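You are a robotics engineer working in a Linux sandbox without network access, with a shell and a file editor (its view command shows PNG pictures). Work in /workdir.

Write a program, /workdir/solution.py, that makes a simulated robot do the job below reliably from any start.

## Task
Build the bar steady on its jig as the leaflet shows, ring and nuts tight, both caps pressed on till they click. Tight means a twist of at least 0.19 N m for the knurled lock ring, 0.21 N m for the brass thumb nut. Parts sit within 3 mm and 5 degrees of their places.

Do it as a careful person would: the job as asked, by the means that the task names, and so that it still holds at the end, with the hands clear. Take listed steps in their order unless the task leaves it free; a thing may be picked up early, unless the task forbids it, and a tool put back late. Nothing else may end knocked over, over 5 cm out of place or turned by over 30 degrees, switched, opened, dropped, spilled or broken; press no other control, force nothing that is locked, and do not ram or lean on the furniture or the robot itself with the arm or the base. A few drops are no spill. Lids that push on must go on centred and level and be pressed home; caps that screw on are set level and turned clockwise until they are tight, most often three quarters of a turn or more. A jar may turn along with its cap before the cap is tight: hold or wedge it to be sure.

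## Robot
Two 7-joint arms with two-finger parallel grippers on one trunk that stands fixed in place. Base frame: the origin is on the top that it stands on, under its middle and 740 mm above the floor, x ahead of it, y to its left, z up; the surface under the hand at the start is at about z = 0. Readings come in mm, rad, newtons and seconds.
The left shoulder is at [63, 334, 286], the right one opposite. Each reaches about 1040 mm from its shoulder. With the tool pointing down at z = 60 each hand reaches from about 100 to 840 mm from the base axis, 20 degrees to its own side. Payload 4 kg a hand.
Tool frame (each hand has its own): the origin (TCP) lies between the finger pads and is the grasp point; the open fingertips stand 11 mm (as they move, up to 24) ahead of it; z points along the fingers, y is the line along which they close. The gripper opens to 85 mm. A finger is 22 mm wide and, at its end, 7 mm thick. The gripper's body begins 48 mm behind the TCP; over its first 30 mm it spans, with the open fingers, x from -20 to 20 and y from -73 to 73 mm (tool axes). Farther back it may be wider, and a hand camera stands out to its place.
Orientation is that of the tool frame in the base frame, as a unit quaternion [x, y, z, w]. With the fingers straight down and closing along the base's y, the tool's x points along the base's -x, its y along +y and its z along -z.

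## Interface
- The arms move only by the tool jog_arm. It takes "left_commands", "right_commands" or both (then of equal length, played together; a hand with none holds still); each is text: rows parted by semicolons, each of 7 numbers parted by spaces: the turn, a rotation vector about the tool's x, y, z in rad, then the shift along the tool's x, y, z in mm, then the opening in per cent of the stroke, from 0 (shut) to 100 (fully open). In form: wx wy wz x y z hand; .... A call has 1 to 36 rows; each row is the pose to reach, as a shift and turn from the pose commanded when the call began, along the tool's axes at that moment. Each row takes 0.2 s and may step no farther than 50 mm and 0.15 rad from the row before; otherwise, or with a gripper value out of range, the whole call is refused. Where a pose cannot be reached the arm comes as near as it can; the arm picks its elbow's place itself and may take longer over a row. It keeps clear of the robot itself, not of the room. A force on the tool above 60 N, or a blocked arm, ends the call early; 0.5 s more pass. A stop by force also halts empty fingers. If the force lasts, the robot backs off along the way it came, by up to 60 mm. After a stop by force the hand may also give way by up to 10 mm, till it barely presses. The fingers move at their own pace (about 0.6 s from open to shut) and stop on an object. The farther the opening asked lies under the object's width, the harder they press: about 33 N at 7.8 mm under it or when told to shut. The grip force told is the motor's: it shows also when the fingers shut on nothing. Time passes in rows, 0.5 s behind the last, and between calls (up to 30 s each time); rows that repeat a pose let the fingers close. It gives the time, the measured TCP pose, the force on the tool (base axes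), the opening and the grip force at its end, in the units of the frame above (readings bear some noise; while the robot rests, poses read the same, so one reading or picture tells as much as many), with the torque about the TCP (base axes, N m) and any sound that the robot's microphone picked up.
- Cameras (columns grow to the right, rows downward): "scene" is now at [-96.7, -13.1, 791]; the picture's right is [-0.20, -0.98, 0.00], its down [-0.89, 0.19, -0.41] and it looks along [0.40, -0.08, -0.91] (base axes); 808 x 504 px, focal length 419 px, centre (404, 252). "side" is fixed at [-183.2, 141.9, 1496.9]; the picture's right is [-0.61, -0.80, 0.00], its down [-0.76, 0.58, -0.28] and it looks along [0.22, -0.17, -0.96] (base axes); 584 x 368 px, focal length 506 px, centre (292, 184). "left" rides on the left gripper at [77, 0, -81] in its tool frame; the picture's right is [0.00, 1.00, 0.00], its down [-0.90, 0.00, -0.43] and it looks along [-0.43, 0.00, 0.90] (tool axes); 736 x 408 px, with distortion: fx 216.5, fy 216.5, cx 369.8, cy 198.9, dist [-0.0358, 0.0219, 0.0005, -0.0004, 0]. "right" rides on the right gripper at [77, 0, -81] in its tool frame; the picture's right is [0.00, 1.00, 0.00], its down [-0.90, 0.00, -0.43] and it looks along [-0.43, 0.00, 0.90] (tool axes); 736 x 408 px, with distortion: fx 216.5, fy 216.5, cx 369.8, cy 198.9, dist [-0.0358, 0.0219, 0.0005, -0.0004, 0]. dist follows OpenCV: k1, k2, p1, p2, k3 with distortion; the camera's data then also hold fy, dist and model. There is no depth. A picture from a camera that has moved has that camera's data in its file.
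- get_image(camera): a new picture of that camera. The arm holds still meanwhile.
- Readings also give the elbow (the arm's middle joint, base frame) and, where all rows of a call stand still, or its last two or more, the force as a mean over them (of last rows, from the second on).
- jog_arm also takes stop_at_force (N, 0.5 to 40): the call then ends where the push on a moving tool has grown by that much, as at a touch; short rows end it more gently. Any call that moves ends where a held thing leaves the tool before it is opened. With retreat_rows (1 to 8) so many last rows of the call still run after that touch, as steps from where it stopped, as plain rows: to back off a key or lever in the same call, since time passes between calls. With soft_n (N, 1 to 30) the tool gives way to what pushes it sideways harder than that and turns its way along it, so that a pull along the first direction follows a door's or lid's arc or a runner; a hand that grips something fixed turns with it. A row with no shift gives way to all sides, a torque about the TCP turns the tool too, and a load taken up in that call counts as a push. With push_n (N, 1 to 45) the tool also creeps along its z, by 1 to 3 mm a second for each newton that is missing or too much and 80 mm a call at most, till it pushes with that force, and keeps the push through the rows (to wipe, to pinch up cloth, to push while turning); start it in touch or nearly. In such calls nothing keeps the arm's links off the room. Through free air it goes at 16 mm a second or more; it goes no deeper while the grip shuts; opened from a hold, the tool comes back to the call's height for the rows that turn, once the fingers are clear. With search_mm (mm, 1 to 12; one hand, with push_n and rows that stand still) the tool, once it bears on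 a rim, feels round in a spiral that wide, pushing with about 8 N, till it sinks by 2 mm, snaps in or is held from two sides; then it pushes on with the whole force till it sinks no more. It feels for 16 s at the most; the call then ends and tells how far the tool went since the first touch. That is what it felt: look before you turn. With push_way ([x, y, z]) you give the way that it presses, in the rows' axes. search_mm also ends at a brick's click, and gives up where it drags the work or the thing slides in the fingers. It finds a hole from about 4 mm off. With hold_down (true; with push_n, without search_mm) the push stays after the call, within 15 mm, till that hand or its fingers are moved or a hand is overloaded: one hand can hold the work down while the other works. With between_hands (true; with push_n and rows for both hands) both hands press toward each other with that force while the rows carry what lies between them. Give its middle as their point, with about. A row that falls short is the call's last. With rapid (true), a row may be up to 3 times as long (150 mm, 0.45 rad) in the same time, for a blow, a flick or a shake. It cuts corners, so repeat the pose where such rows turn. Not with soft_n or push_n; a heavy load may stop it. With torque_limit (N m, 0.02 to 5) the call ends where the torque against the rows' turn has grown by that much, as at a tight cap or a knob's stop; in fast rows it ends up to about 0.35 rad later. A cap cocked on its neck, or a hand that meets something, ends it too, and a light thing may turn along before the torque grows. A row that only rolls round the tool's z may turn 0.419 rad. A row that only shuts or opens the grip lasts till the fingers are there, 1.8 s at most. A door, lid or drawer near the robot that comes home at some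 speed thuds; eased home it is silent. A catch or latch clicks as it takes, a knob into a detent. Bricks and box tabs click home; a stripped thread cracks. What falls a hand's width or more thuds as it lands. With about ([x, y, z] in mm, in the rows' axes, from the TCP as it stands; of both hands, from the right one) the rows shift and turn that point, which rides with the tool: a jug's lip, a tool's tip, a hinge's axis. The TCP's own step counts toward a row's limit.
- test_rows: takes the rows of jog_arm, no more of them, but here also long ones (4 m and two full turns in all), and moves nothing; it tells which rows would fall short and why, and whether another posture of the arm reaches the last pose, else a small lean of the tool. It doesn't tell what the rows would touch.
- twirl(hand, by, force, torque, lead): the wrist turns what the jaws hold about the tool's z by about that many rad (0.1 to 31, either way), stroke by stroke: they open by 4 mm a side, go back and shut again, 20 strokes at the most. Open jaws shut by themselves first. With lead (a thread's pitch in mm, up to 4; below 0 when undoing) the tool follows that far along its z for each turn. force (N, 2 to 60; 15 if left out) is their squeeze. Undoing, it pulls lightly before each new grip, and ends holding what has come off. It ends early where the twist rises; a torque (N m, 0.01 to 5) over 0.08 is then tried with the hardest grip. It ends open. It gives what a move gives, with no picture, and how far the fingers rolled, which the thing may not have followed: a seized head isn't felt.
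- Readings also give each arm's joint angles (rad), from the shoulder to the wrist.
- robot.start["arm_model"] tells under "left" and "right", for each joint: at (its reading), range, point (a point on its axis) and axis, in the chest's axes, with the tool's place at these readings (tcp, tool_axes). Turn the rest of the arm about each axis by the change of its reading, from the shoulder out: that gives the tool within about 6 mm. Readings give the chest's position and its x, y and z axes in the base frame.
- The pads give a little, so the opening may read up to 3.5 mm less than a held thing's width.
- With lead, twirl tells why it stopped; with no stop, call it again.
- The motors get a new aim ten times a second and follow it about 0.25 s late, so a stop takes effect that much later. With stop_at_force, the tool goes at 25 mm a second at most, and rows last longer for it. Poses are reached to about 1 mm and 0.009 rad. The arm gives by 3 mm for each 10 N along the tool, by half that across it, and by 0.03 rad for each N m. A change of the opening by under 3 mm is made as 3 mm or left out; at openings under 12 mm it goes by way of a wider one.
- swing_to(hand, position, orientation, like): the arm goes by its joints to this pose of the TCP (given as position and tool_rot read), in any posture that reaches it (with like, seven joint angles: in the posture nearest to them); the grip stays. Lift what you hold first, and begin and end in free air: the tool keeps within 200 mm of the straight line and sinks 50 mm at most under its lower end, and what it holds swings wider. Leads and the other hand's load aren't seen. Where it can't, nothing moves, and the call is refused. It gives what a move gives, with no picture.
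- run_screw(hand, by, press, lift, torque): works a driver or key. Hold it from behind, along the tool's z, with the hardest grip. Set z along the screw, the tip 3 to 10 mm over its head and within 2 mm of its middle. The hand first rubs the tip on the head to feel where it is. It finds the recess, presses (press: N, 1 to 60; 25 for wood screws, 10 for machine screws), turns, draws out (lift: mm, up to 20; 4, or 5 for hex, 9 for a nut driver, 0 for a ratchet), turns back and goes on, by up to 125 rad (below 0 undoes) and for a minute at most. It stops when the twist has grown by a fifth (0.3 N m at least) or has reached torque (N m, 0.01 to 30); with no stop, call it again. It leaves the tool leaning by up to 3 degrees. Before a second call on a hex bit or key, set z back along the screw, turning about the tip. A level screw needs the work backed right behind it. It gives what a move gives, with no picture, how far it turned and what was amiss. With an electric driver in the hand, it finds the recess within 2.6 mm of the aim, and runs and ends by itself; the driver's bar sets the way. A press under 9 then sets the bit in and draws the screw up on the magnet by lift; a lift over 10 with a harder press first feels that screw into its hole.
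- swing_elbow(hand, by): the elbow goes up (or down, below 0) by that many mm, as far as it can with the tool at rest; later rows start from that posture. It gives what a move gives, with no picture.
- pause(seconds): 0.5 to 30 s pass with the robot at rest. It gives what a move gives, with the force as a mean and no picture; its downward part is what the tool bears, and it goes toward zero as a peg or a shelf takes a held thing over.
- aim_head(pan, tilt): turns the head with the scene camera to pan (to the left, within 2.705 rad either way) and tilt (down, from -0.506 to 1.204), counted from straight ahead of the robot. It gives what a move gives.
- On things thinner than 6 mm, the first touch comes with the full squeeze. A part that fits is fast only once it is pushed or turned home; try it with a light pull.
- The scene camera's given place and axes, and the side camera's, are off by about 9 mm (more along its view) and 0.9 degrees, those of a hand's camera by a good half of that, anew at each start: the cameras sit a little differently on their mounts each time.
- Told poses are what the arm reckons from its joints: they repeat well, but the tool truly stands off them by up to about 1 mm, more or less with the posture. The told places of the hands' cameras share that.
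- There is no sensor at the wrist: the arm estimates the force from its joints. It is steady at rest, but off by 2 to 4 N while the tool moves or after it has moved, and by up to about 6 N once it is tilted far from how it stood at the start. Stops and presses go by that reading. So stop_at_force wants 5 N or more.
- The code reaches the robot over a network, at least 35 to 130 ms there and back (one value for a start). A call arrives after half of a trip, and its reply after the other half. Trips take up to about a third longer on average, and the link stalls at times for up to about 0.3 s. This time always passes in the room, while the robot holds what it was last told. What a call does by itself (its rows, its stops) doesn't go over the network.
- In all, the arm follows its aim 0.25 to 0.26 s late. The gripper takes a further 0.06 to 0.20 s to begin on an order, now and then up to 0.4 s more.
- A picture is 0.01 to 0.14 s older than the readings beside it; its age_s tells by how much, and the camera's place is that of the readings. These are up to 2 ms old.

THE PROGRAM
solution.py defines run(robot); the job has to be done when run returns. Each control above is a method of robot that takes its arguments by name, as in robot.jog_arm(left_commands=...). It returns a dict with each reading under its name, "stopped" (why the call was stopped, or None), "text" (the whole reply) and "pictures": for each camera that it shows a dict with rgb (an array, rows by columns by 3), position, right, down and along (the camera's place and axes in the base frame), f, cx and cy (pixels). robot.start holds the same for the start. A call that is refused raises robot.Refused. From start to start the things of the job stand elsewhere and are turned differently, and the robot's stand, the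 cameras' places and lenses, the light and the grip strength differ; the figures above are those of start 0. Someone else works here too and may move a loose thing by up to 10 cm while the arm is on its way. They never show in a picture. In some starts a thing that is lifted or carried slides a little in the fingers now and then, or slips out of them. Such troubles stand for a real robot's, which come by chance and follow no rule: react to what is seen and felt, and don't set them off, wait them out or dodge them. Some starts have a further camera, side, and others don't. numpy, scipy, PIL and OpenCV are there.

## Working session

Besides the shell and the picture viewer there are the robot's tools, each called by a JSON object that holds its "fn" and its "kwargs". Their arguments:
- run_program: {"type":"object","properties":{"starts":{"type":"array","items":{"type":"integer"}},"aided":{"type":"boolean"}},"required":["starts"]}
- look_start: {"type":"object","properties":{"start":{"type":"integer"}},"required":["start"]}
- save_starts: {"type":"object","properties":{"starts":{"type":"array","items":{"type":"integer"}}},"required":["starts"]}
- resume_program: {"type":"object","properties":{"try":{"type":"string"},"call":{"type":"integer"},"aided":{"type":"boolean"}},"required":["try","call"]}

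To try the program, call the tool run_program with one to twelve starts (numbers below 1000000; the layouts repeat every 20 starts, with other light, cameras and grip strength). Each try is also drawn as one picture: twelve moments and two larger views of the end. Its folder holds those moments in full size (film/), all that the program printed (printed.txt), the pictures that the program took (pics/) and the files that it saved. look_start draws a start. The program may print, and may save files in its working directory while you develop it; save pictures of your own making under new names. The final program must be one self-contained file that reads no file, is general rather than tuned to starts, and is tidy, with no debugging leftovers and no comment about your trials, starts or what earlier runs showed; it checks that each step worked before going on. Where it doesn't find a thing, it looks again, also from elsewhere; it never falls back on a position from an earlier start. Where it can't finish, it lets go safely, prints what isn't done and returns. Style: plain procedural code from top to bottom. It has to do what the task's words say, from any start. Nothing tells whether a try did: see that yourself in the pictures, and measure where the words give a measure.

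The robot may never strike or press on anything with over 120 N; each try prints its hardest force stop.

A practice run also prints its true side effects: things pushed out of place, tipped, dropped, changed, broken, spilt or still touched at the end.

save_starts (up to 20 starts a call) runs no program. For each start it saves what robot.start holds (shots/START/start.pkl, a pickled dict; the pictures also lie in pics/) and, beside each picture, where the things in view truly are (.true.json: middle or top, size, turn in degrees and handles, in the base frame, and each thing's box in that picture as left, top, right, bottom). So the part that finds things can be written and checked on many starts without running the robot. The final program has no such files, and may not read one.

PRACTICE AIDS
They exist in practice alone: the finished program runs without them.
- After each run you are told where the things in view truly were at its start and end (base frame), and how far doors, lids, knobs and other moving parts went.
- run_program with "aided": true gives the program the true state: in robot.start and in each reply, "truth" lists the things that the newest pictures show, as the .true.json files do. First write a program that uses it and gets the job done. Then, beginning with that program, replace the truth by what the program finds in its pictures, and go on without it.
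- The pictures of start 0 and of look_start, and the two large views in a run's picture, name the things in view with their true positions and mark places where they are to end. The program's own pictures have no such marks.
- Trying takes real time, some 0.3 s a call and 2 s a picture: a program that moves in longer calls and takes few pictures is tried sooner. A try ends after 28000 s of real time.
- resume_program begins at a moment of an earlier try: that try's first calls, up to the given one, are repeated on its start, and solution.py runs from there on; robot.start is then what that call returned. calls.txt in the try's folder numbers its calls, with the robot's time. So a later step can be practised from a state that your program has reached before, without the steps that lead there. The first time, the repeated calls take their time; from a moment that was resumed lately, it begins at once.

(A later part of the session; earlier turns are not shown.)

```bash
cd /workdir && cat src/p0_head.py src/p1_cam.py
```

```text
"""Builds the bar steady on its jig.

The cameras are first measured against the jig. Then, in the leaflet's order, each part is found, picked up, put on by
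feel, screwed tight or pressed home where it has to be, and checked. A part that was lost is looked for and taken again.

Lengths are in mm, headings and tilts in degrees, joint angles in rad. A pose is x, y, z and a heading.
"""
from contextlib import suppress
from itertools import product
from types import SimpleNamespace

import cv2
import numpy as np
from scipy import ndimage
from scipy.optimize import least_squares
from scipy.spatial.transform import Rotation

HANDS = ("left", "right")
UP = np.array([0.0, 0.0, 1.0])
PATIENCE = 14

# How the hands come to a part: from how far back, how high they lift it, and how much wider than it they open.
BACK, LIFT, PLAY = 90.0, 55.0, 22.0
TILTS, TILT_RANGE, LINK_SHIFTS = (0, 15, 30, 45, -15, -30, -42), (-42, 52), (0, -20, 20, -38, 38)

# The arms: the gripper's stroke, the links' lengths, and how far the joints keep from their lower and upper limits.
STROKE, UPPER_ARM, FOREARM, WRIST = 85.3, 420.8, 314.4, 309.5
JOINT_MARGINS = np.array([[0.05, 0.05, 0.05, 0.3, 0.05, 0.05, 0.12], [0.05, 0.05, 0.05, 0.06, 0.05, 0.05, 0.12]])

# The workplace in the jig's frame: the origin is under the post, x leads away from the red triangle.
PLATE_X, PLATE_Y, PLATE_TOP = (-116.5, 95.7), (-118.5, 118.5), 12.0
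ARM_HEADINGS, HOUSING_TOP, LINK_REST_TOP = (0, 120, 240), 62.0, 15.0
STUD, PILLAR, NIPPLE = np.array([70.0, 0.0, 0.0]), np.array([70.0, 81.0, 0.0]), np.array([-50.0, 0.0, 0.0])
BENCH_X, BENCH_Y, BESIDE_HIGH = (-380.0, 420.0), (-620.0, 620.0), 300.0
LEAFLET_HALF, LEAFLET_HIGH, LEAFLET_DEEP, LEAFLET_LEAN = 210.0, 265.0, 193.0, np.radians(27.0)

# All that is known of the robot and the bench while the job goes on; see begin().
job = SimpleNamespace()


class Trouble(Exception):
    """Something that did not work out, and how much of the patience with a step it uses up."""

    def __init__(self, message, weight=1):
        super().__init__(message)
        self.weight = weight


# ---------------------------------------------------------------- frames

def about_z(degrees):
    """Rotation matrices about the vertical, for one angle or an array of them."""
    angle = np.radians(degrees)
    c, s, zero = np.cos(angle), np.sin(angle), np.zeros(np.shape(angle))
    return np.stack([c, -s, zero, s, c, zero, zero, zero, zero + 1], -1).reshape(np.shape(angle) + (3, 3))


def about(vector):
    return Rotation.from_rotvec(vector).as_matrix()


def pointing_down(heading, tilt=0.0):
    """Tool axes with the camera toward `heading` and the fingertips leaning toward it by `tilt`."""
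    return about_z(heading) @ about(np.multiply.outer(np.radians(tilt), [0, -1, 0])) @ np.diag([1.0, -1.0, -1.0])


def heading_of(axes):
    return np.degrees(np.arctan2(axes[..., 0, 1], -axes[..., 1, 1]))


def wrapped(degrees, period=360.0):
    return (degrees + period / 2) % period - period / 2


def from_frame(pose, points):
    """Points given in the frame of a pose (x, y, z, heading), in the frame around it."""
    return np.asarray(points, float) @ about_z(pose[3]).T + pose[:3]


def into_frame(pose, points):
    return (np.asarray(points, float) - pose[:3]) @ about_z(pose[3])


def on_pose(pose, inner):
    """The pose `inner`, given in the frame of `pose`, in the frame around it."""
    return np.array([*from_frame(pose, inner[:3]), pose[3] + inner[3]])


def grid(*ranges):
    return np.stack(np.meshgrid(*ranges, indexing="ij"), -1).reshape(-1, len(ranges)).astype(float)


def ring_points(radius, z, count=12, x=0.0, y=0.0):
    angle = np.linspace(0, 2 * np.pi, count, endpoint=False)
    return np.column_stack([x + radius * np.cos(angle), y + radius * np.sin(angle), np.full(count, float(z))])


def with_radius(places, radius):
    return np.concatenate([places, np.full(np.shape(places)[:-1] + (1,), float(radius))], -1)


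def three_times(points):
    return np.vstack([np.atleast_2d(points) @ about_z(heading).T for heading in ARM_HEADINGS])


# ---------------------------------------------------------------- pictures

def view_of(shot, fix=None):
    """A picture with its camera; `fix` corrects the camera's turn, place and focal length."""
    axes = Rotation.from_matrix(np.column_stack([shot["right"], shot["down"], shot["along"]])).as_matrix()
    view = SimpleNamespace(rgb=np.asarray(shot["rgb"], np.float32), told_axes=axes, told_f=shot["f"],
                           told_place=np.array(shot["position"], float), layers={},
                           centre=np.array([shot["cx"], shot["cy"]]) - 0.5, dist=shot.get("dist"))
    view.free = np.ones(view.rgb.shape[:2], bool)
    view.free[:2] = view.free[-2:] = view.free[:, :2] = view.free[:, -2:] = False
    return with_fix(view, np.zeros(7) if fix is None else fix)


def with_fix(view, fix):
    return SimpleNamespace(**{**vars(view), "axes": view.told_axes @ about(fix[:3]), "f": view.told_f * (1 + fix[6]),
                              "place": view.told_place + view.told_axes @ fix[3:6]})


def project(view, points):
    ray = (points - view.place) @ view.axes
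    flat = ray[..., :2] / np.maximum(ray[..., 2:], 1e-3)
    if view.dist is not None:
        k1, k2, p1, p2, k3 = view.dist
        x, y = np.clip(flat[..., 0], -3, 3), np.clip(flat[..., 1], -3, 3)
        r2 = x * x + y * y
        gain = 1 + r2 * (k1 + r2 * (k2 + r2 * k3))
        flat = np.stack([x * gain + 2 * p1 * x * y + p2 * (r2 + 2 * x * x),
                         y * gain + p1 * (r2 + 2 * y * y) + 2 * p2 * x * y], -1)
    return flat * view.f + view.centre


def pixels_of(view, points):
    """Row and column indices of points; those outside the picture land on its masked border."""
    pixel = np.clip(project(view, points) + 0.5, 0, np.array(view.free.shape[::-1]) - 1).astype(int)
    return pixel[..., 1], pixel[..., 0]


def outside_of(view, clouds):
    """The pixels that lie outside the outline of each cloud of points."""
    free = view.free.astype(np.uint8)
    for cloud in clouds:
        ahead = cloud[(cloud - view.place) @ view.axes[:, 2] > 5]
        if len(ahead) > 2:
            cv2.fillConvexPoly(free, cv2.convexHull(np.round(project(view, ahead)).astype(np.int32)), 0)
    return free.astype(bool)


def without(view, clouds):
    return SimpleNamespace(**{**vars(view), "free": outside_of(view, clouds)})


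def as_clouds(balls):
    ways = grid([-1, 0, 1], [-1, 0, 1], [-1, 0, 1])
    return balls[:, None, :3] + balls[:, None, 3:] * ways / np.maximum(np.linalg.norm(ways, axis=1, keepdims=True), 1)


def ramp(value, low, high):
    return np.clip((value - low) / (high - low), 0, 1)


def add_plain_layers(view):
    """Layers that need no white balance: what is green, and dark dots on a light ground."""
    red, green, blue = np.moveaxis(view.rgb + 4, 2, 0)
    light = (red + green + blue) / 3
    view.layers["green"] = ramp(1 - (red + blue) / 2 / green, 0.05, 0.13)
    view.layers["not green"] = 1 - view.layers["green"]
    dots = ramp(1 - light / cv2.morphologyEx(light, cv2.MORPH_CLOSE, np.ones((21, 21))), 0.1, 0.5)
    view.layers["dot"] = cv2.dilate(dots, np.ones((3, 3)))
    view.layers["blank"] = (1 - dots) * view.layers["not green"]


def add_colour_layers(view, bench):
    """Layers for the parts' colours, balanced on the colour that the bench has in this picture.

    Over the open bench, glare counts as paint or metal.
    """
    red, green, blue = np.moveaxis((view.rgb + 3) / (bench + 3) * np.float32([0.81, 1, 0.855]), 2, 0)
    layers, white = view.layers, ramp(green, 1.6, 1.9)
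    glare = ramp(view.rgb[..., 1] / min(1.9 * bench[1], 228), 0.85, 1) * view.open
    neutral = ramp(np.maximum(red, blue) / green, 1.3, 1.15) * ramp(blue / red, 0.7, 0.85)
    greenish = ramp(np.maximum(red, blue) / green, 0.98, 0.91)
    layers["white"], layers["dark"] = white, ramp(green, 0.85, 0.6)
    layers["red"] = ramp(red / green, 1.2, 1.45) * ramp(red, 0.35, 0.55)
    layers["blue"] = ramp(blue / green, 1.1, 1.35)
    layers["paint"] = np.maximum(layers["blue"], 0.9 * glare)
    layers["yellow"] = ramp(blue / green, 0.6, 0.48) * (1 - layers["red"])
    golden = ramp(blue / red, 0.9, 0.76) * (1 - layers["red"])
    layers["bronze"] = np.maximum(golden * ramp(green, 0.45, 0.7), glare)
    layers["brass"] = np.max([golden * ramp(green, 0.55, 0.8), white, glare], 0)
    layers["glint"] = 0.6 + 0.4 * cv2.dilate(layers["brass"], np.ones((5, 5)))
    layers["black"] = neutral * layers["dark"] * np.maximum(1 - greenish, layers["dot"])
    layers["steel"] = np.where(view.open, neutral * ramp(green, 0.4, 0.6) * (1 - greenish), 0.2)
    layers["bench"] = greenish * (1 - 0.5 * layers["black"]) * (1 - glare)
    for name in ("bench", "red", "blue", "dot"):
        layers["not " + name] = 1 - layers[name]
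    layers["bench"][~view.open] = 0.75
    layers["brass"][~view.open] *= 0.8
    slope = np.hypot(*np.abs(np.gradient(cv2.GaussianBlur(np.log(view.rgb + 15), (0, 0), 0.7), axis=(0, 1))).max(3))
    layers["edge"] = cv2.dilate(ramp(slope, 0.02, 0.08), np.ones((3, 3)))
    layers["smooth"] = ramp(slope, 0.06, 0.02) * layers["not blue"] * layers["not green"] * ~view.built


def likeness(view, stencil, poses):
    """For each pose, how well the picture shows each (layer, points) of the stencil: the geometric mean."""
    score, live = np.ones(len(poses)), np.arange(len(poses))
    for layer, points in stencil:
        pixel = pixels_of(view, points @ np.swapaxes(about_z(poses[live, 3]), 1, 2) + poses[live, None, :3])
        seen = view.free[pixel]
        score[live] *= (view.layers[layer][pixel] * seen).sum(1) / np.maximum(seen.sum(1), 0.6 * len(points))
        live = np.flatnonzero(score > 0.02)
    return np.where(score > 0.02, score, 0) ** (1 / len(stencil))


def best_pose(view, stencil, poses, step, turn_step):
    """The best of some coarse poses, polished on finer grids, and its likeness."""
    scores = likeness(view, stencil, poses)
    for _ in range(2):
        step, turn_step = step / 2.5, turn_step / 2.5
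        around = grid(np.arange(-2, 3) * step, np.arange(-2, 3) * step, [0], np.unique(np.arange(-2, 3) * turn_step))
        poses = (poses[np.argsort(-scores)[:4], None] + around).reshape(-1, 4)
        scores = likeness(view, stencil, poses)
    return poses[scores.argmax()], scores.max()


# ---------------------------------------------------------------- fitting outlines to edges
# An outline has one row for each edge point: x, y, the outward normal, and the height at which
# the edge shows when it faces away from the camera and toward it (nan: it does not show).

def arc(radius, z_far, z_near, x=0.0, y=0.0, first=0.0, last=360.0):
    count = int(np.clip(radius * np.radians(last - first) / 2.5, 12 * (last - first) / 360, 48))
    angle = np.radians(first + (np.arange(count) + 0.5) * (last - first) / count)
    c, s = np.cos(angle), np.sin(angle)
    return np.column_stack([x + radius * c, y + radius * s, c, s, np.full(count, z_far), np.full(count, z_near)])


def side(start, end, z_far, z_near, count):
    """A straight edge, with the outside on its right."""
    start, way = np.array(start, float), np.subtract(end, start)
    normal = np.array([way[1], -way[0]]) / np.linalg.norm(way)
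    along = (np.arange(count)[:, None] + 0.5) / count
    return np.column_stack([start + along * way, np.tile([*normal, z_far, z_near], (count, 1))])


def turned(outline, heading):
    flat = about_z(heading)[:2, :2].T
    return np.column_stack([outline[:, :2] @ flat, outline[:, 2:4] @ flat, outline[:, 4:]])


def find_edges(view, outline, turn, shift, reach):
    """For the visible points of an outline: the point, the edge's normal and place in the picture, its strength."""
    eye = (view.place - shift) @ turn
    facing = ((eye[:2] - outline[:, :2]) * outline[:, 2:4]).sum(1) > 0
    points = np.column_stack([outline[:, :2], np.where(facing, outline[:, 5], outline[:, 4])])
    tangents = np.column_stack([-outline[:, 3], outline[:, 2], np.zeros(len(outline))])
    shown = np.isfinite(points[:, 2])
    shown[shown] = view.free[pixels_of(view, points[shown] @ turn.T + shift)]
    points, tangents = points[shown], tangents[shown]
    if not len(points):
        return points, points[:, :2], points[:, :2], points[:, 0]
    pixel = project(view, points @ turn.T + shift)
    along = project(view, (points + 0.1 * tangents) @ turn.T + shift) - pixel
    normals = along[:, ::-1] * [-1, 1] / np.linalg.norm(along, axis=1, keepdims=True)
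    steps = np.arange(-reach - 1.5, reach + 1.6, 0.25)
    spots = (pixel[:, None] + steps[:, None] * normals[:, None]).astype(np.float32)
    profile = cv2.remap(view.rgb, spots[..., 0], spots[..., 1], cv2.INTER_CUBIC, borderMode=cv2.BORDER_REPLICATE)
    slope = 4 * np.linalg.norm(ndimage.gaussian_filter1d(profile, 2.0, axis=1, order=1), axis=2)[:, 5:-5]
    steps = steps[6:-6]
    before, here, after = slope[:, :-2], slope[:, 1:-1], slope[:, 2:]
    peaks = np.sqrt(here) * ((here >= before) & (here > after)) * (1 - 0.5 * (steps / reach) ** 2)
    pick = np.arange(len(points)), peaks.argmax(1)
    offset = steps[pick[1]] + 0.125 * (before - after)[pick] / np.minimum((before - 2 * here + after)[pick], -1e-6)
    return points, normals, pixel + offset[:, None] * normals, here[pick] * (peaks[pick] > 0)


def fit_outline(outline, placings, guess, spread, reaches):
    """Adjusts values so that the outline lies on the edges. `placings(values)` lists (view, turn, shift).

    Returns the values and the share of the visible outline that an edge bears out.
    """
    guess, spread = np.array(guess, float), np.array(spread, float)
    values, share = guess.copy(), 0.0
    for reach in reaches:
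        edges = [find_edges(view, outline, turn, shift, reach) for view, turn, shift in placings(values)]
        sure = ramp(np.concatenate([edge[3] for edge in edges]), 4, 14)
        if len(sure) < 8:
            return values, 0.0

        def misfit(trial):
            return np.concatenate([((project(view, points @ turn.T + shift) - found) * normals).sum(1)
                                   for (view, turn, shift), (points, normals, found, _) in zip(placings(trial), edges)])

        miss = misfit(values)
        slopes = np.column_stack([(misfit(values + step) - miss) * 1e3 for step in np.diag(spread) * 1e-3])
        change = np.zeros(len(values))
        for _ in range(6):
            weight = sure / (1 + ((miss + slopes @ change) / (0.1 + 0.2 * reach)) ** 2)
            change = -np.linalg.solve(slopes.T @ (weight[:, None] * slopes) + np.eye(len(values)),
                                      slopes.T @ (weight * miss) + (values - guess) / spread)
        values = values + change * spread
        share = np.mean((np.abs(miss + slopes @ change) < 0.8) * (sure > 0))
    return values, share


def fit_pose(view, outline, pose, spread=(10, 10, 1e-3, 5), reaches=(5, 3, 2, 1.5)):
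    return fit_outline(outline, lambda trial: [(view, about_z(trial[3]), trial[:3])], pose, spread, reaches)


def sharpest(view, outline, turn, shifts):
    """Of some places for an outline, the one where it lies on the strongest edges."""
    points, normals, _, _ = find_edges(view, outline, turn, shifts.mean(0), 1)
    if not len(points):
        return shifts.mean(0)
    pixels = project(view, points @ turn.T + shifts[:, None])
    ahead, behind = (cv2.remap(view.rgb, *np.float32(np.moveaxis(pixels + way, 2, 0)), cv2.INTER_LINEAR)
                     for way in (0.8 * normals, -0.8 * normals))
    return shifts[np.sqrt(np.linalg.norm(ahead - behind, axis=2)).sum(1).argmax()]


# ---------------------------------------------------------------- the jig and the leaflet

SCREWS = grid([-105.8, 84.8], [-107.8, 107.8], [PLATE_TOP])
PINS = three_times([[48.0, 18.4, PLATE_TOP], [48.0, -18.4, PLATE_TOP]])
THICK_PINS = grid([25.0], [-43.3, 43.3], [PLATE_TOP])
JIG_BALLS = np.vstack([with_radius(PINS + 1.5 * UP, 4), with_radius(THICK_PINS + 2 * UP, 5), [0, 0, 24, 11],
                       with_radius(three_times(PILLAR + 14 * UP), 10), with_radius(three_times(PILLAR + 28 * UP), 4)])
JIG_MARKS = {"red": np.array([[-73, 0, PLATE_TOP, 8]]), "bronze": with_radius(NIPPLE + [25 * UP, 33 * UP], 8),
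             "black": np.vstack([JIG_BALLS, with_radius(SCREWS, 6)]) + [0, 0, 0, 2]}


def jig_outline():
    corners = [(PLATE_X[i], PLATE_Y[j]) for i, j in ((0, 0), (1, 0), (1, 1), (0, 1))]
    edges = [side(corners[k - 1], corners[k], PLATE_TOP, np.nan, 30) for k in range(4)]
    for places, radius, high in ((SCREWS, 5.7, 2.6), (PINS, 3.7, 5.8), (THICK_PINS, 4.7, 7.2),
                                 (three_times(PILLAR), 8.7, 9.6)):
        edges += [arc(radius, PLATE_TOP + high, PLATE_TOP, x, y) for x, y, _ in places]
    return np.vstack(edges)


def find_jig(view, near=None):
    """The jig's pose in a picture, looked for all over or near a pose, and how well it fits."""
    inside = np.vstack([grid([-105, 85], [-70, -25, 25, 55], [PLATE_TOP]),
                        grid([-70, -30, 20, 50], [-107, 107], [PLATE_TOP])])
    outside = np.vstack([grid([-130, 109], [-90, -30, 30, 90], [5]), grid([-95, -40, 20, 75], [-132, 132], [5])])
    dots = np.vstack([SCREWS, PINS, THICK_PINS, three_times(PILLAR) + PLATE_TOP * UP]) + 3 * UP
    if near is None:
        poses = grid(np.arange(-100, 750, 12), np.arange(-700, 700, 12), [0], [0])
        poses = poses[likeness(view, [("not green", ring_points(80, PLATE_TOP))], poses) > 0.8]
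        poses = (poses[:, None] + grid([0], [0], [0], np.arange(-84, 90, 6))).reshape(-1, 4)
    else:
        poses = near + grid(np.arange(-36, 37, 12), np.arange(-36, 37, 12), [0], [-4, 0, 4])
    if not len(poses):
        return None, 0.0
    poses = poses[np.argsort(-likeness(view, [("blank", inside), ("green", outside)], poses))[:60]]
    poses = (poses[:, None] + grid([-4, 0, 4], [-4, 0, 4], [0], [-2, 0, 2])).reshape(-1, 4)
    pose, score = best_pose(view, [("blank", inside), ("green", outside), ("dot", dots)], poses, 4, 2)
    return fit_pose(view, jig_outline(), pose, (10, 10, 8, 3))[0], score


def fit_camera(views, poses, known=None):
    """The fix of a camera that makes its views of the jig agree, the jig's pose unless known, and the fit's share."""
    def placings(values):
        return [(with_fix(view, values[:7]), about_z(values[10]), values[7:10]) for view in views]

    def misfit(values):
        misses = [project(fixed, SCREWS @ turn.T + shift) - project(view, from_frame(pose, SCREWS))
                  for (fixed, turn, shift), view, pose in zip(placings(values), views, poses)]
        return np.concatenate([np.ravel(misses), (values - guess) / spread])

    guess = np.array([*np.zeros(7), *(np.mean(poses, 0) * [1, 1, 0, 1] if known is None else known)])
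    spread = np.array([0.012, 0.012, 0.012, 6, 6, 6, 0.004, *([20, 20, 0.2, 3] if known is None else [0.1] * 4)])
    values = least_squares(misfit, guess, x_scale=spread).x
    values, share = fit_outline(jig_outline(), placings, values, spread, (3, 2, 1.5, 1.5))
    return values[:7], values[7:], share


def find_leaflet(view, jig):
    """The pose of the middle of the leaflet's foot in the jig's frame, and how well it fits."""
    def on_face(y, z):
        return np.column_stack([grid(y, z)[:, 1] * np.tan(LEAFLET_LEAN), grid(y, z)])

    paper = [on_face(np.linspace(-200, 200, 11), [8]), on_face([-203, 203], [8, 25, 45, 70])]
    bench = [grid([-8], np.linspace(-200, 200, 11), [0]), on_face([-217, 217], [4, 15, 30, 45])]
    stencil = [("not green", points) for points in paper] + [("green", points) for points in bench]
    poses = grid(np.arange(100, 340, 8), np.arange(-300, 301, 10), [0], np.arange(-30, 31, 3))
    poses = np.column_stack([from_frame(jig, poses[:, :3]), poses[:, 3] + jig[3]])
    pose, score = best_pose(view, stencil, poses, 8, 3)
    return np.array([*into_frame(jig, pose[:3])[:2], 0.0, pose[3] - jig[3]]), score
```

```bash
cd /workdir && cat src/p2_arm.py
```

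```text
# ---------------------------------------------------------------- what takes up room
# Bodies are sets of balls, one row each: x, y, z, radius.

def chain(start, end, radius, count):
    return with_radius(np.moveaxis(np.linspace(np.asarray(start, float), np.asarray(end, float), count), 0, -2), radius)


def balls_at(pose, balls):
    return np.column_stack([from_frame(pose, balls[:, :3]), balls[:, 3]])


MAST = np.vstack([[0, 0, 0, 54], chain((0, 0, 40), (0, 0, 90), 30, 3), chain((60, 0, 97), (-82, 0, 97), 28, 9),
                  chain((0, 0, 100), (-150, 0, 700), 28, 24), chain((-130, -60, 790), (-130, 60, 790), 95, 3)])


def fingertip(width):
    """How far the fingertips stand ahead of the tool's origin at an opening."""
    return np.sqrt(57.15 ** 2 - (width / 2 - 5.5) ** 2) - 32.75


def hand_balls(width):
    tip, half = fingertip(width), width / 2
    finger = np.array([(5, half + 3, tip - 6, 7), (-5, half + 3, tip - 6, 7), (0, half + 5, tip - 26, 13),
                       (0, 0.6 * half + 22, tip - 52, 17), (0, 0.46 * half + 34, -62, 20), (60, 25, -160, 28)])
    body = [(0, 0, -70, 28), (0, 0, -105, 45), (83, 0, -93, 24), (52, 0, -95, 22), (-50, 0, -98, 24),
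            (0, 0, -160, 48), (0, 0, -215, 46), (0, 0, -262, 46)]
    return np.vstack([finger, finger * [1, -1, 1, 1], body])


def forward(hand, joints):
    """For rows of joint angles: a point on each joint's axis, these axes, and the tool's place and axes."""
    arm = job.arms[hand]
    turn, shift, points, axes = np.eye(3), np.zeros((len(joints), 3)), [], []
    for k in range(7):
        points.append(turn @ arm.points[k] + shift)
        axes.append(turn @ arm.axes[k] + 0 * shift)
        turn = about(axes[k] * (joints[:, k:k + 1] - arm.at[k])) @ turn
        shift = points[k] - turn @ arm.points[k]
    return np.stack(points, 1), np.stack(axes, 1), turn @ arm.tcp + shift, turn @ arm.tool_axes


def inverse(hand, places, tool_axes):
    """Elbow-up joint angles for rows of tool poses, and which of them are within reach."""
    arm = job.arms[hand]
    wrist = places - WRIST * tool_axes[:, :, 2] - [*arm.points[0, :2], arm.points[1, 2]]
    span = np.clip(np.linalg.norm(wrist, axis=1), 150, UPPER_ARM + FOREARM - 2)
    bearing = np.degrees(np.arctan2(wrist[:, 1], wrist[:, 0]))
    joints = np.zeros((len(places), 7))
    joints[:, 0] = arm.axes[0, 2] * np.radians(bearing)
    joints[:, 1] = (np.arctan2(np.hypot(wrist[:, 0], wrist[:, 1]), wrist[:, 2])
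                    - np.arccos((UPPER_ARM ** 2 + span ** 2 - FOREARM ** 2) / (2 * UPPER_ARM * span)))
    joints[:, 3] = np.arccos((span ** 2 - UPPER_ARM ** 2 - FOREARM ** 2) / (2 * UPPER_ARM * FOREARM))
    joints[:, 5] = np.maximum(np.pi - joints[:, 1] - joints[:, 3], 0.6)
    joints[:, 6] = arm.axes[0, 2] * np.radians(wrapped(heading_of(tool_axes) - bearing))
    for _ in range(12):
        points, axes, place, turn = forward(hand, joints)
        turn_left = Rotation.from_matrix(tool_axes @ np.swapaxes(turn, 1, 2)).as_rotvec()
        miss = np.hstack([(places - place) / 300, turn_left])
        slopes = np.concatenate([np.cross(axes, place[:, None] - points) / 300, axes], 2)
        slopes[:, 2] = 0
        step = np.linalg.solve(slopes @ np.swapaxes(slopes, 1, 2) + 1e-3 * np.eye(7), slopes @ miss[:, :, None])[..., 0]
        joints = wrapped(joints + np.clip(step, -0.5, 0.5), 2 * np.pi)
    within = (joints > arm.range[:, 0] + JOINT_MARGINS[0]) & (joints < arm.range[:, 1] - JOINT_MARGINS[1])
    return joints, within.all(1) & (np.abs(miss).max(1) < 0.005)


def arm_balls(hand, joints, tool_balls):
    """For rows of joint angles: the balls of the base and the upper arm, of the forearm, and of the hand."""
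    points, _, place, axes = forward(hand, joints)
    shoulder, elbow, wrist = points[:, 1], points[:, 3], points[:, 5]
    column = job.arms[hand].points[0] * [1, 1, 0] + 0 * shoulder
    upper = [chain(column, column + 240 * UP, 50, 7), chain(shoulder, elbow, 58, 9)]
    on_tool = tool_balls[:, :3] @ np.swapaxes(axes, 1, 2) + place[:, None]
    return (np.concatenate(upper, 1), chain(elbow, wrist, 56, 7),
            np.concatenate([on_tool, np.tile(tool_balls[:, 3:], (len(joints), 1, 1))], 2))


def arm_now(hand):
    return np.concatenate(arm_balls(hand, joints_now(hand)[None], hand_balls(width_now(hand))), 1)[0]


def room_gap(balls):
    """How far balls are from the jig's plate, the leaflet, the wall and what stands beside the bench."""
    x, y, z = np.moveaxis(into_frame(job.jig, balls[..., :3]), -1, 0)
    over = [np.maximum(PLATE_X[0] - x, x - PLATE_X[1]), np.abs(y) - PLATE_Y[1], z - PLATE_TOP]
    plate = np.linalg.norm(np.maximum(over, 0), axis=0)
    beside = np.maximum(BENCH_Y[1] - np.abs(y), z - BESIDE_HIGH)
    wall = BENCH_X[1] - x
    x, y, z = np.moveaxis(into_frame(job.leaflet, np.stack([x, y, z], -1)), -1, 0)
    over = [z * np.sin(LEAFLET_LEAN) - x * np.cos(LEAFLET_LEAN), x - LEAFLET_DEEP, np.abs(y) - LEAFLET_HALF,
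            z - LEAFLET_HIGH]
    leaflet = np.linalg.norm(np.maximum(over, 0), axis=0) - 8
    return np.min([plate, beside, wall - 10, leaflet], 0) - balls[..., 3]


def gap_between(balls, others):
    """For each row of balls, the least gap to a set of other balls, or to the same row of them."""
    squares = (balls[..., :3] ** 2).sum(-1)[..., None] + (others[..., :3] ** 2).sum(-1)[..., None, :]
    squares -= 2 * balls[..., :3] @ np.swapaxes(others[..., :3], -1, -2)
    return (np.sqrt(np.maximum(squares, 0)) - balls[..., 3:] - others[..., None, :, 3]).min((-1, -2))


def clearance(hand, joints, tool_balls, things):
    """For rows of joint angles, how far the arm and the balls on its tool stay from all else; the other is parked."""
    upper, fore, tool = arm_balls(hand, joints, tool_balls)
    moving = np.concatenate([upper[:, 11:], fore, tool], 1)
    robot = np.vstack([MAST, job.idle[other(hand)]])
    bulky = tool[:, tool_balls[:, 2] < -40]
    return np.min([gap_between(moving, robot) - 6, gap_between(tool, upper[:, :12]), gap_between(tool, things),
                   room_gap(moving).min(1), (bulky[..., 2] - bulky[..., 3]).min(1)], 0)


# ---------------------------------------------------------------- moving

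def other(hand):
    return HANDS[hand == "left"]


def joints_now(hand):
    return np.array(job.now[hand + "_joint angles"], float)


def place_now(hand):
    return np.array(job.now[hand + "_position"], float)


def axes_now(hand):
    return Rotation.from_quat(job.now[hand + "_tool_rot"]).as_matrix()


def width_now(hand):
    return float(np.clip(job.now[hand + "_width"], 0, STROKE))


def noted(reply):
    """Keeps a reply's readings and sounds."""
    job.now = reply
    job.sounds += str(reply.get("heard", ""))
    return reply


def rows_to(hand, place, axes, step, rest):
    """Rows that lead straight from the tool's present pose to another."""
    shift = axes_now(hand).T @ (place - place_now(hand))
    turn = Rotation.from_matrix(axes_now(hand).T @ axes).as_rotvec()
    count = int(np.clip(np.ceil(max(np.linalg.norm(shift) / step, np.linalg.norm(turn) / 0.14)), 1, 36 - rest))
    shares = np.minimum(np.arange(1, count + rest + 1) / count, 1)
    return [[*(share * turn), *(share * shift)] for share in shares]


def as_commands(hand, rows):
    opening = 100 * job.opening[hand] / STROKE
    return {hand + "_commands": ";".join(" ".join(f"{value:.4f}" for value in (*row, opening)) for row in rows)}


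def jog(hand, rows, **extras):
    return noted(job.robot.jog_arm(**as_commands(hand, rows), **extras))


def move(hand, place, axes, step=35, rest=0, **extras):
    return jog(hand, rows_to(hand, place, axes, step, rest), **extras)


def can_move(hand, place, axes):
    reply = job.robot.test_rows(**as_commands(hand, rows_to(hand, place, axes, 35, 0)))
    return "fall short" not in reply["text"]


def set_opening(hand, opening):
    job.opening[hand] = min(opening, STROKE)
    return jog(hand, [[0] * 6])


def round_base(hand, bearings, radius, height):
    return job.arms[hand].points[0] * [1, 1, 0] + radius * about_z(bearings)[:, :, 0] + height * UP


def by_ways(hand, ends):
    """Postures to pass through: first low ones near the direct way, then some above and behind both ends, and last
    any that are near the ends or round the arm's base."""
    between = np.linspace(*ends, 300)
    _, _, places, axes = forward(hand, between)
    aside = job.chance.normal(0, [70, 70, 0], (300, 3)) + job.chance.uniform(0, 110, (300, 1)) * UP
    low, low_ok = inverse(hand, places + aside, axes)
    low[:, 6] = between[:, 6]
    order = np.argsort(np.linalg.norm(aside * [0.4, 0.4, 1], axis=1))
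    places, axes = places[[0, -1]], axes[[0, -1]]
    offsets = [lift * UP - back * axes[:, :, 2] for lift, back in ((60, 0), (130, 0), (60, 80), (220, 0))]
    above, ok = inverse(hand, np.vstack([places + offset for offset in offsets]), np.tile(axes, (len(offsets), 1, 1)))
    bearings, radii, heights = job.chance.uniform([-170, 170, 200], [170, 480, 480], (300, 3)).T
    around = inverse(hand, round_base(hand, bearings, radii[:, None], heights[:, None]), pointing_down(bearings))[0]
    around[:, 6] = job.chance.normal(ends[:, 6].mean(), np.linspace(0.3, 3, 300))
    near = np.tile(ends, (150, 1)) + job.chance.normal(0, [0.4, 0.25, 0, 0.35, 0.4, 0.4, 0.5], (300, 7))
    limits = job.arms[hand].range.T + JOINT_MARGINS * [[1], [-1]]
    low = low[order[low_ok[order]]][::2 if job.held else 20]
    return np.vstack([low, above[ok], np.clip(np.stack([around, near], 1).reshape(-1, 7), *limits)])


def route(start, goal, postures, is_clear):
    """Postures that lead from start to goal: a tree grows from each toward the same postures until they meet."""
    trees = [[start]], [[goal]]
    for posture in [goal, *postures]:
        arrived = []
        for tree in trees:
            path = min(tree, key=lambda path: np.linalg.norm((path[-1] - posture) * [2, 2, 1, 2, 1, 1, 0.5]))
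            for share in (1, 0.5, 0.2):
                step = path[-1] + share * (posture - path[-1])
                if is_clear(path[-1], step):
                    tree.append(path + [step])
                    arrived += tree[-1:] * (share == 1)
                    break
        if len(arrived) == 2:
            way, short = arrived[0] + arrived[1][-2::-1], []
            while len(way) > 1:
                way = way[next(k for k in range(len(way) - 1, 0, -1) if k == 1 or is_clear(way[0], way[k])):]
                short.append(way[0])
            return short
    raise Trouble("there is no free way for the arm")


def loaded_balls(hand):
    """The balls of a hand and of what it holds, in the tool's frame."""
    load = [job.held.balls] if job.held and job.held.hand == hand else []
    return np.vstack([hand_balls(width_now(hand)), *load])


def with_room(hand, nearest, farthest, axes):
    """The first place on a line at which a hand and its load have room all round, or else the roomiest."""
    places = np.linspace(nearest, farthest, 6)
    joints, _ = inverse(hand, places, np.tile(axes, (6, 1, 1)))
    return places[np.minimum(clearance(hand, joints, loaded_balls(hand), things_balls()), 20).argmax()]


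def swing(hand, place, axes):
    """Takes the tool to a pose through free air, by way of other postures where something is in between."""
    tool_balls, things = loaded_balls(hand), things_balls()
    goal, refused = inverse(hand, place[None], axes[None])[0][0], []

    def is_clear(start, end):
        joints = np.linspace(start, end, int(np.abs(end - start).max() / 0.04) + 2)
        places = forward(hand, joints)[2]
        away = np.linalg.norm(places[:, None] - [place_now(hand), place], axis=2).min(1)
        needed = np.clip(margin + 0.1 * away, margin, max(margin, 2))
        return (not any(np.abs(np.array([start, end]) - leg).max() < 0.1 for leg in refused)
                and np.linalg.norm(places - np.linspace(places[0], places[-1], len(places)), axis=1).max() < 170
                and places[:, 2].min() > max(min(places[0, 2], places[-1, 2]) - 25, lowest)
                and (clearance(hand, joints, tool_balls, things) > needed).all())

    while len(refused) < 4:
        ends = np.array([joints_now(hand), goal])
        margin = min(25, clearance(hand, ends, tool_balls, things).min() - 3)
        lowest = min(150, place_now(hand)[2], place[2]) - 15
        postures = by_ways(hand, ends)
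        way = route(*ends, postures[clearance(hand, postures, tool_balls, things) > margin + 5], is_clear)
        _, _, places, turns = forward(hand, np.array(way))
        places[-1], turns[-1] = place, axes
        try:
            for joints, to_place, to_axes in zip(way, places, turns):
                reply = noted(job.robot.swing_to(hand=hand, position=to_place.tolist(), like=joints.tolist(),
                                                 orientation=Rotation.from_matrix(to_axes).as_quat().tolist()))
                if reply["stopped"]:
                    raise Trouble(f"the {hand} arm was stopped on its way: {reply['stopped']}")
            return
        except job.robot.Refused:
            refused.append([joints_now(hand), joints])
    raise Trouble(f"the {hand} arm does not take the way")
```

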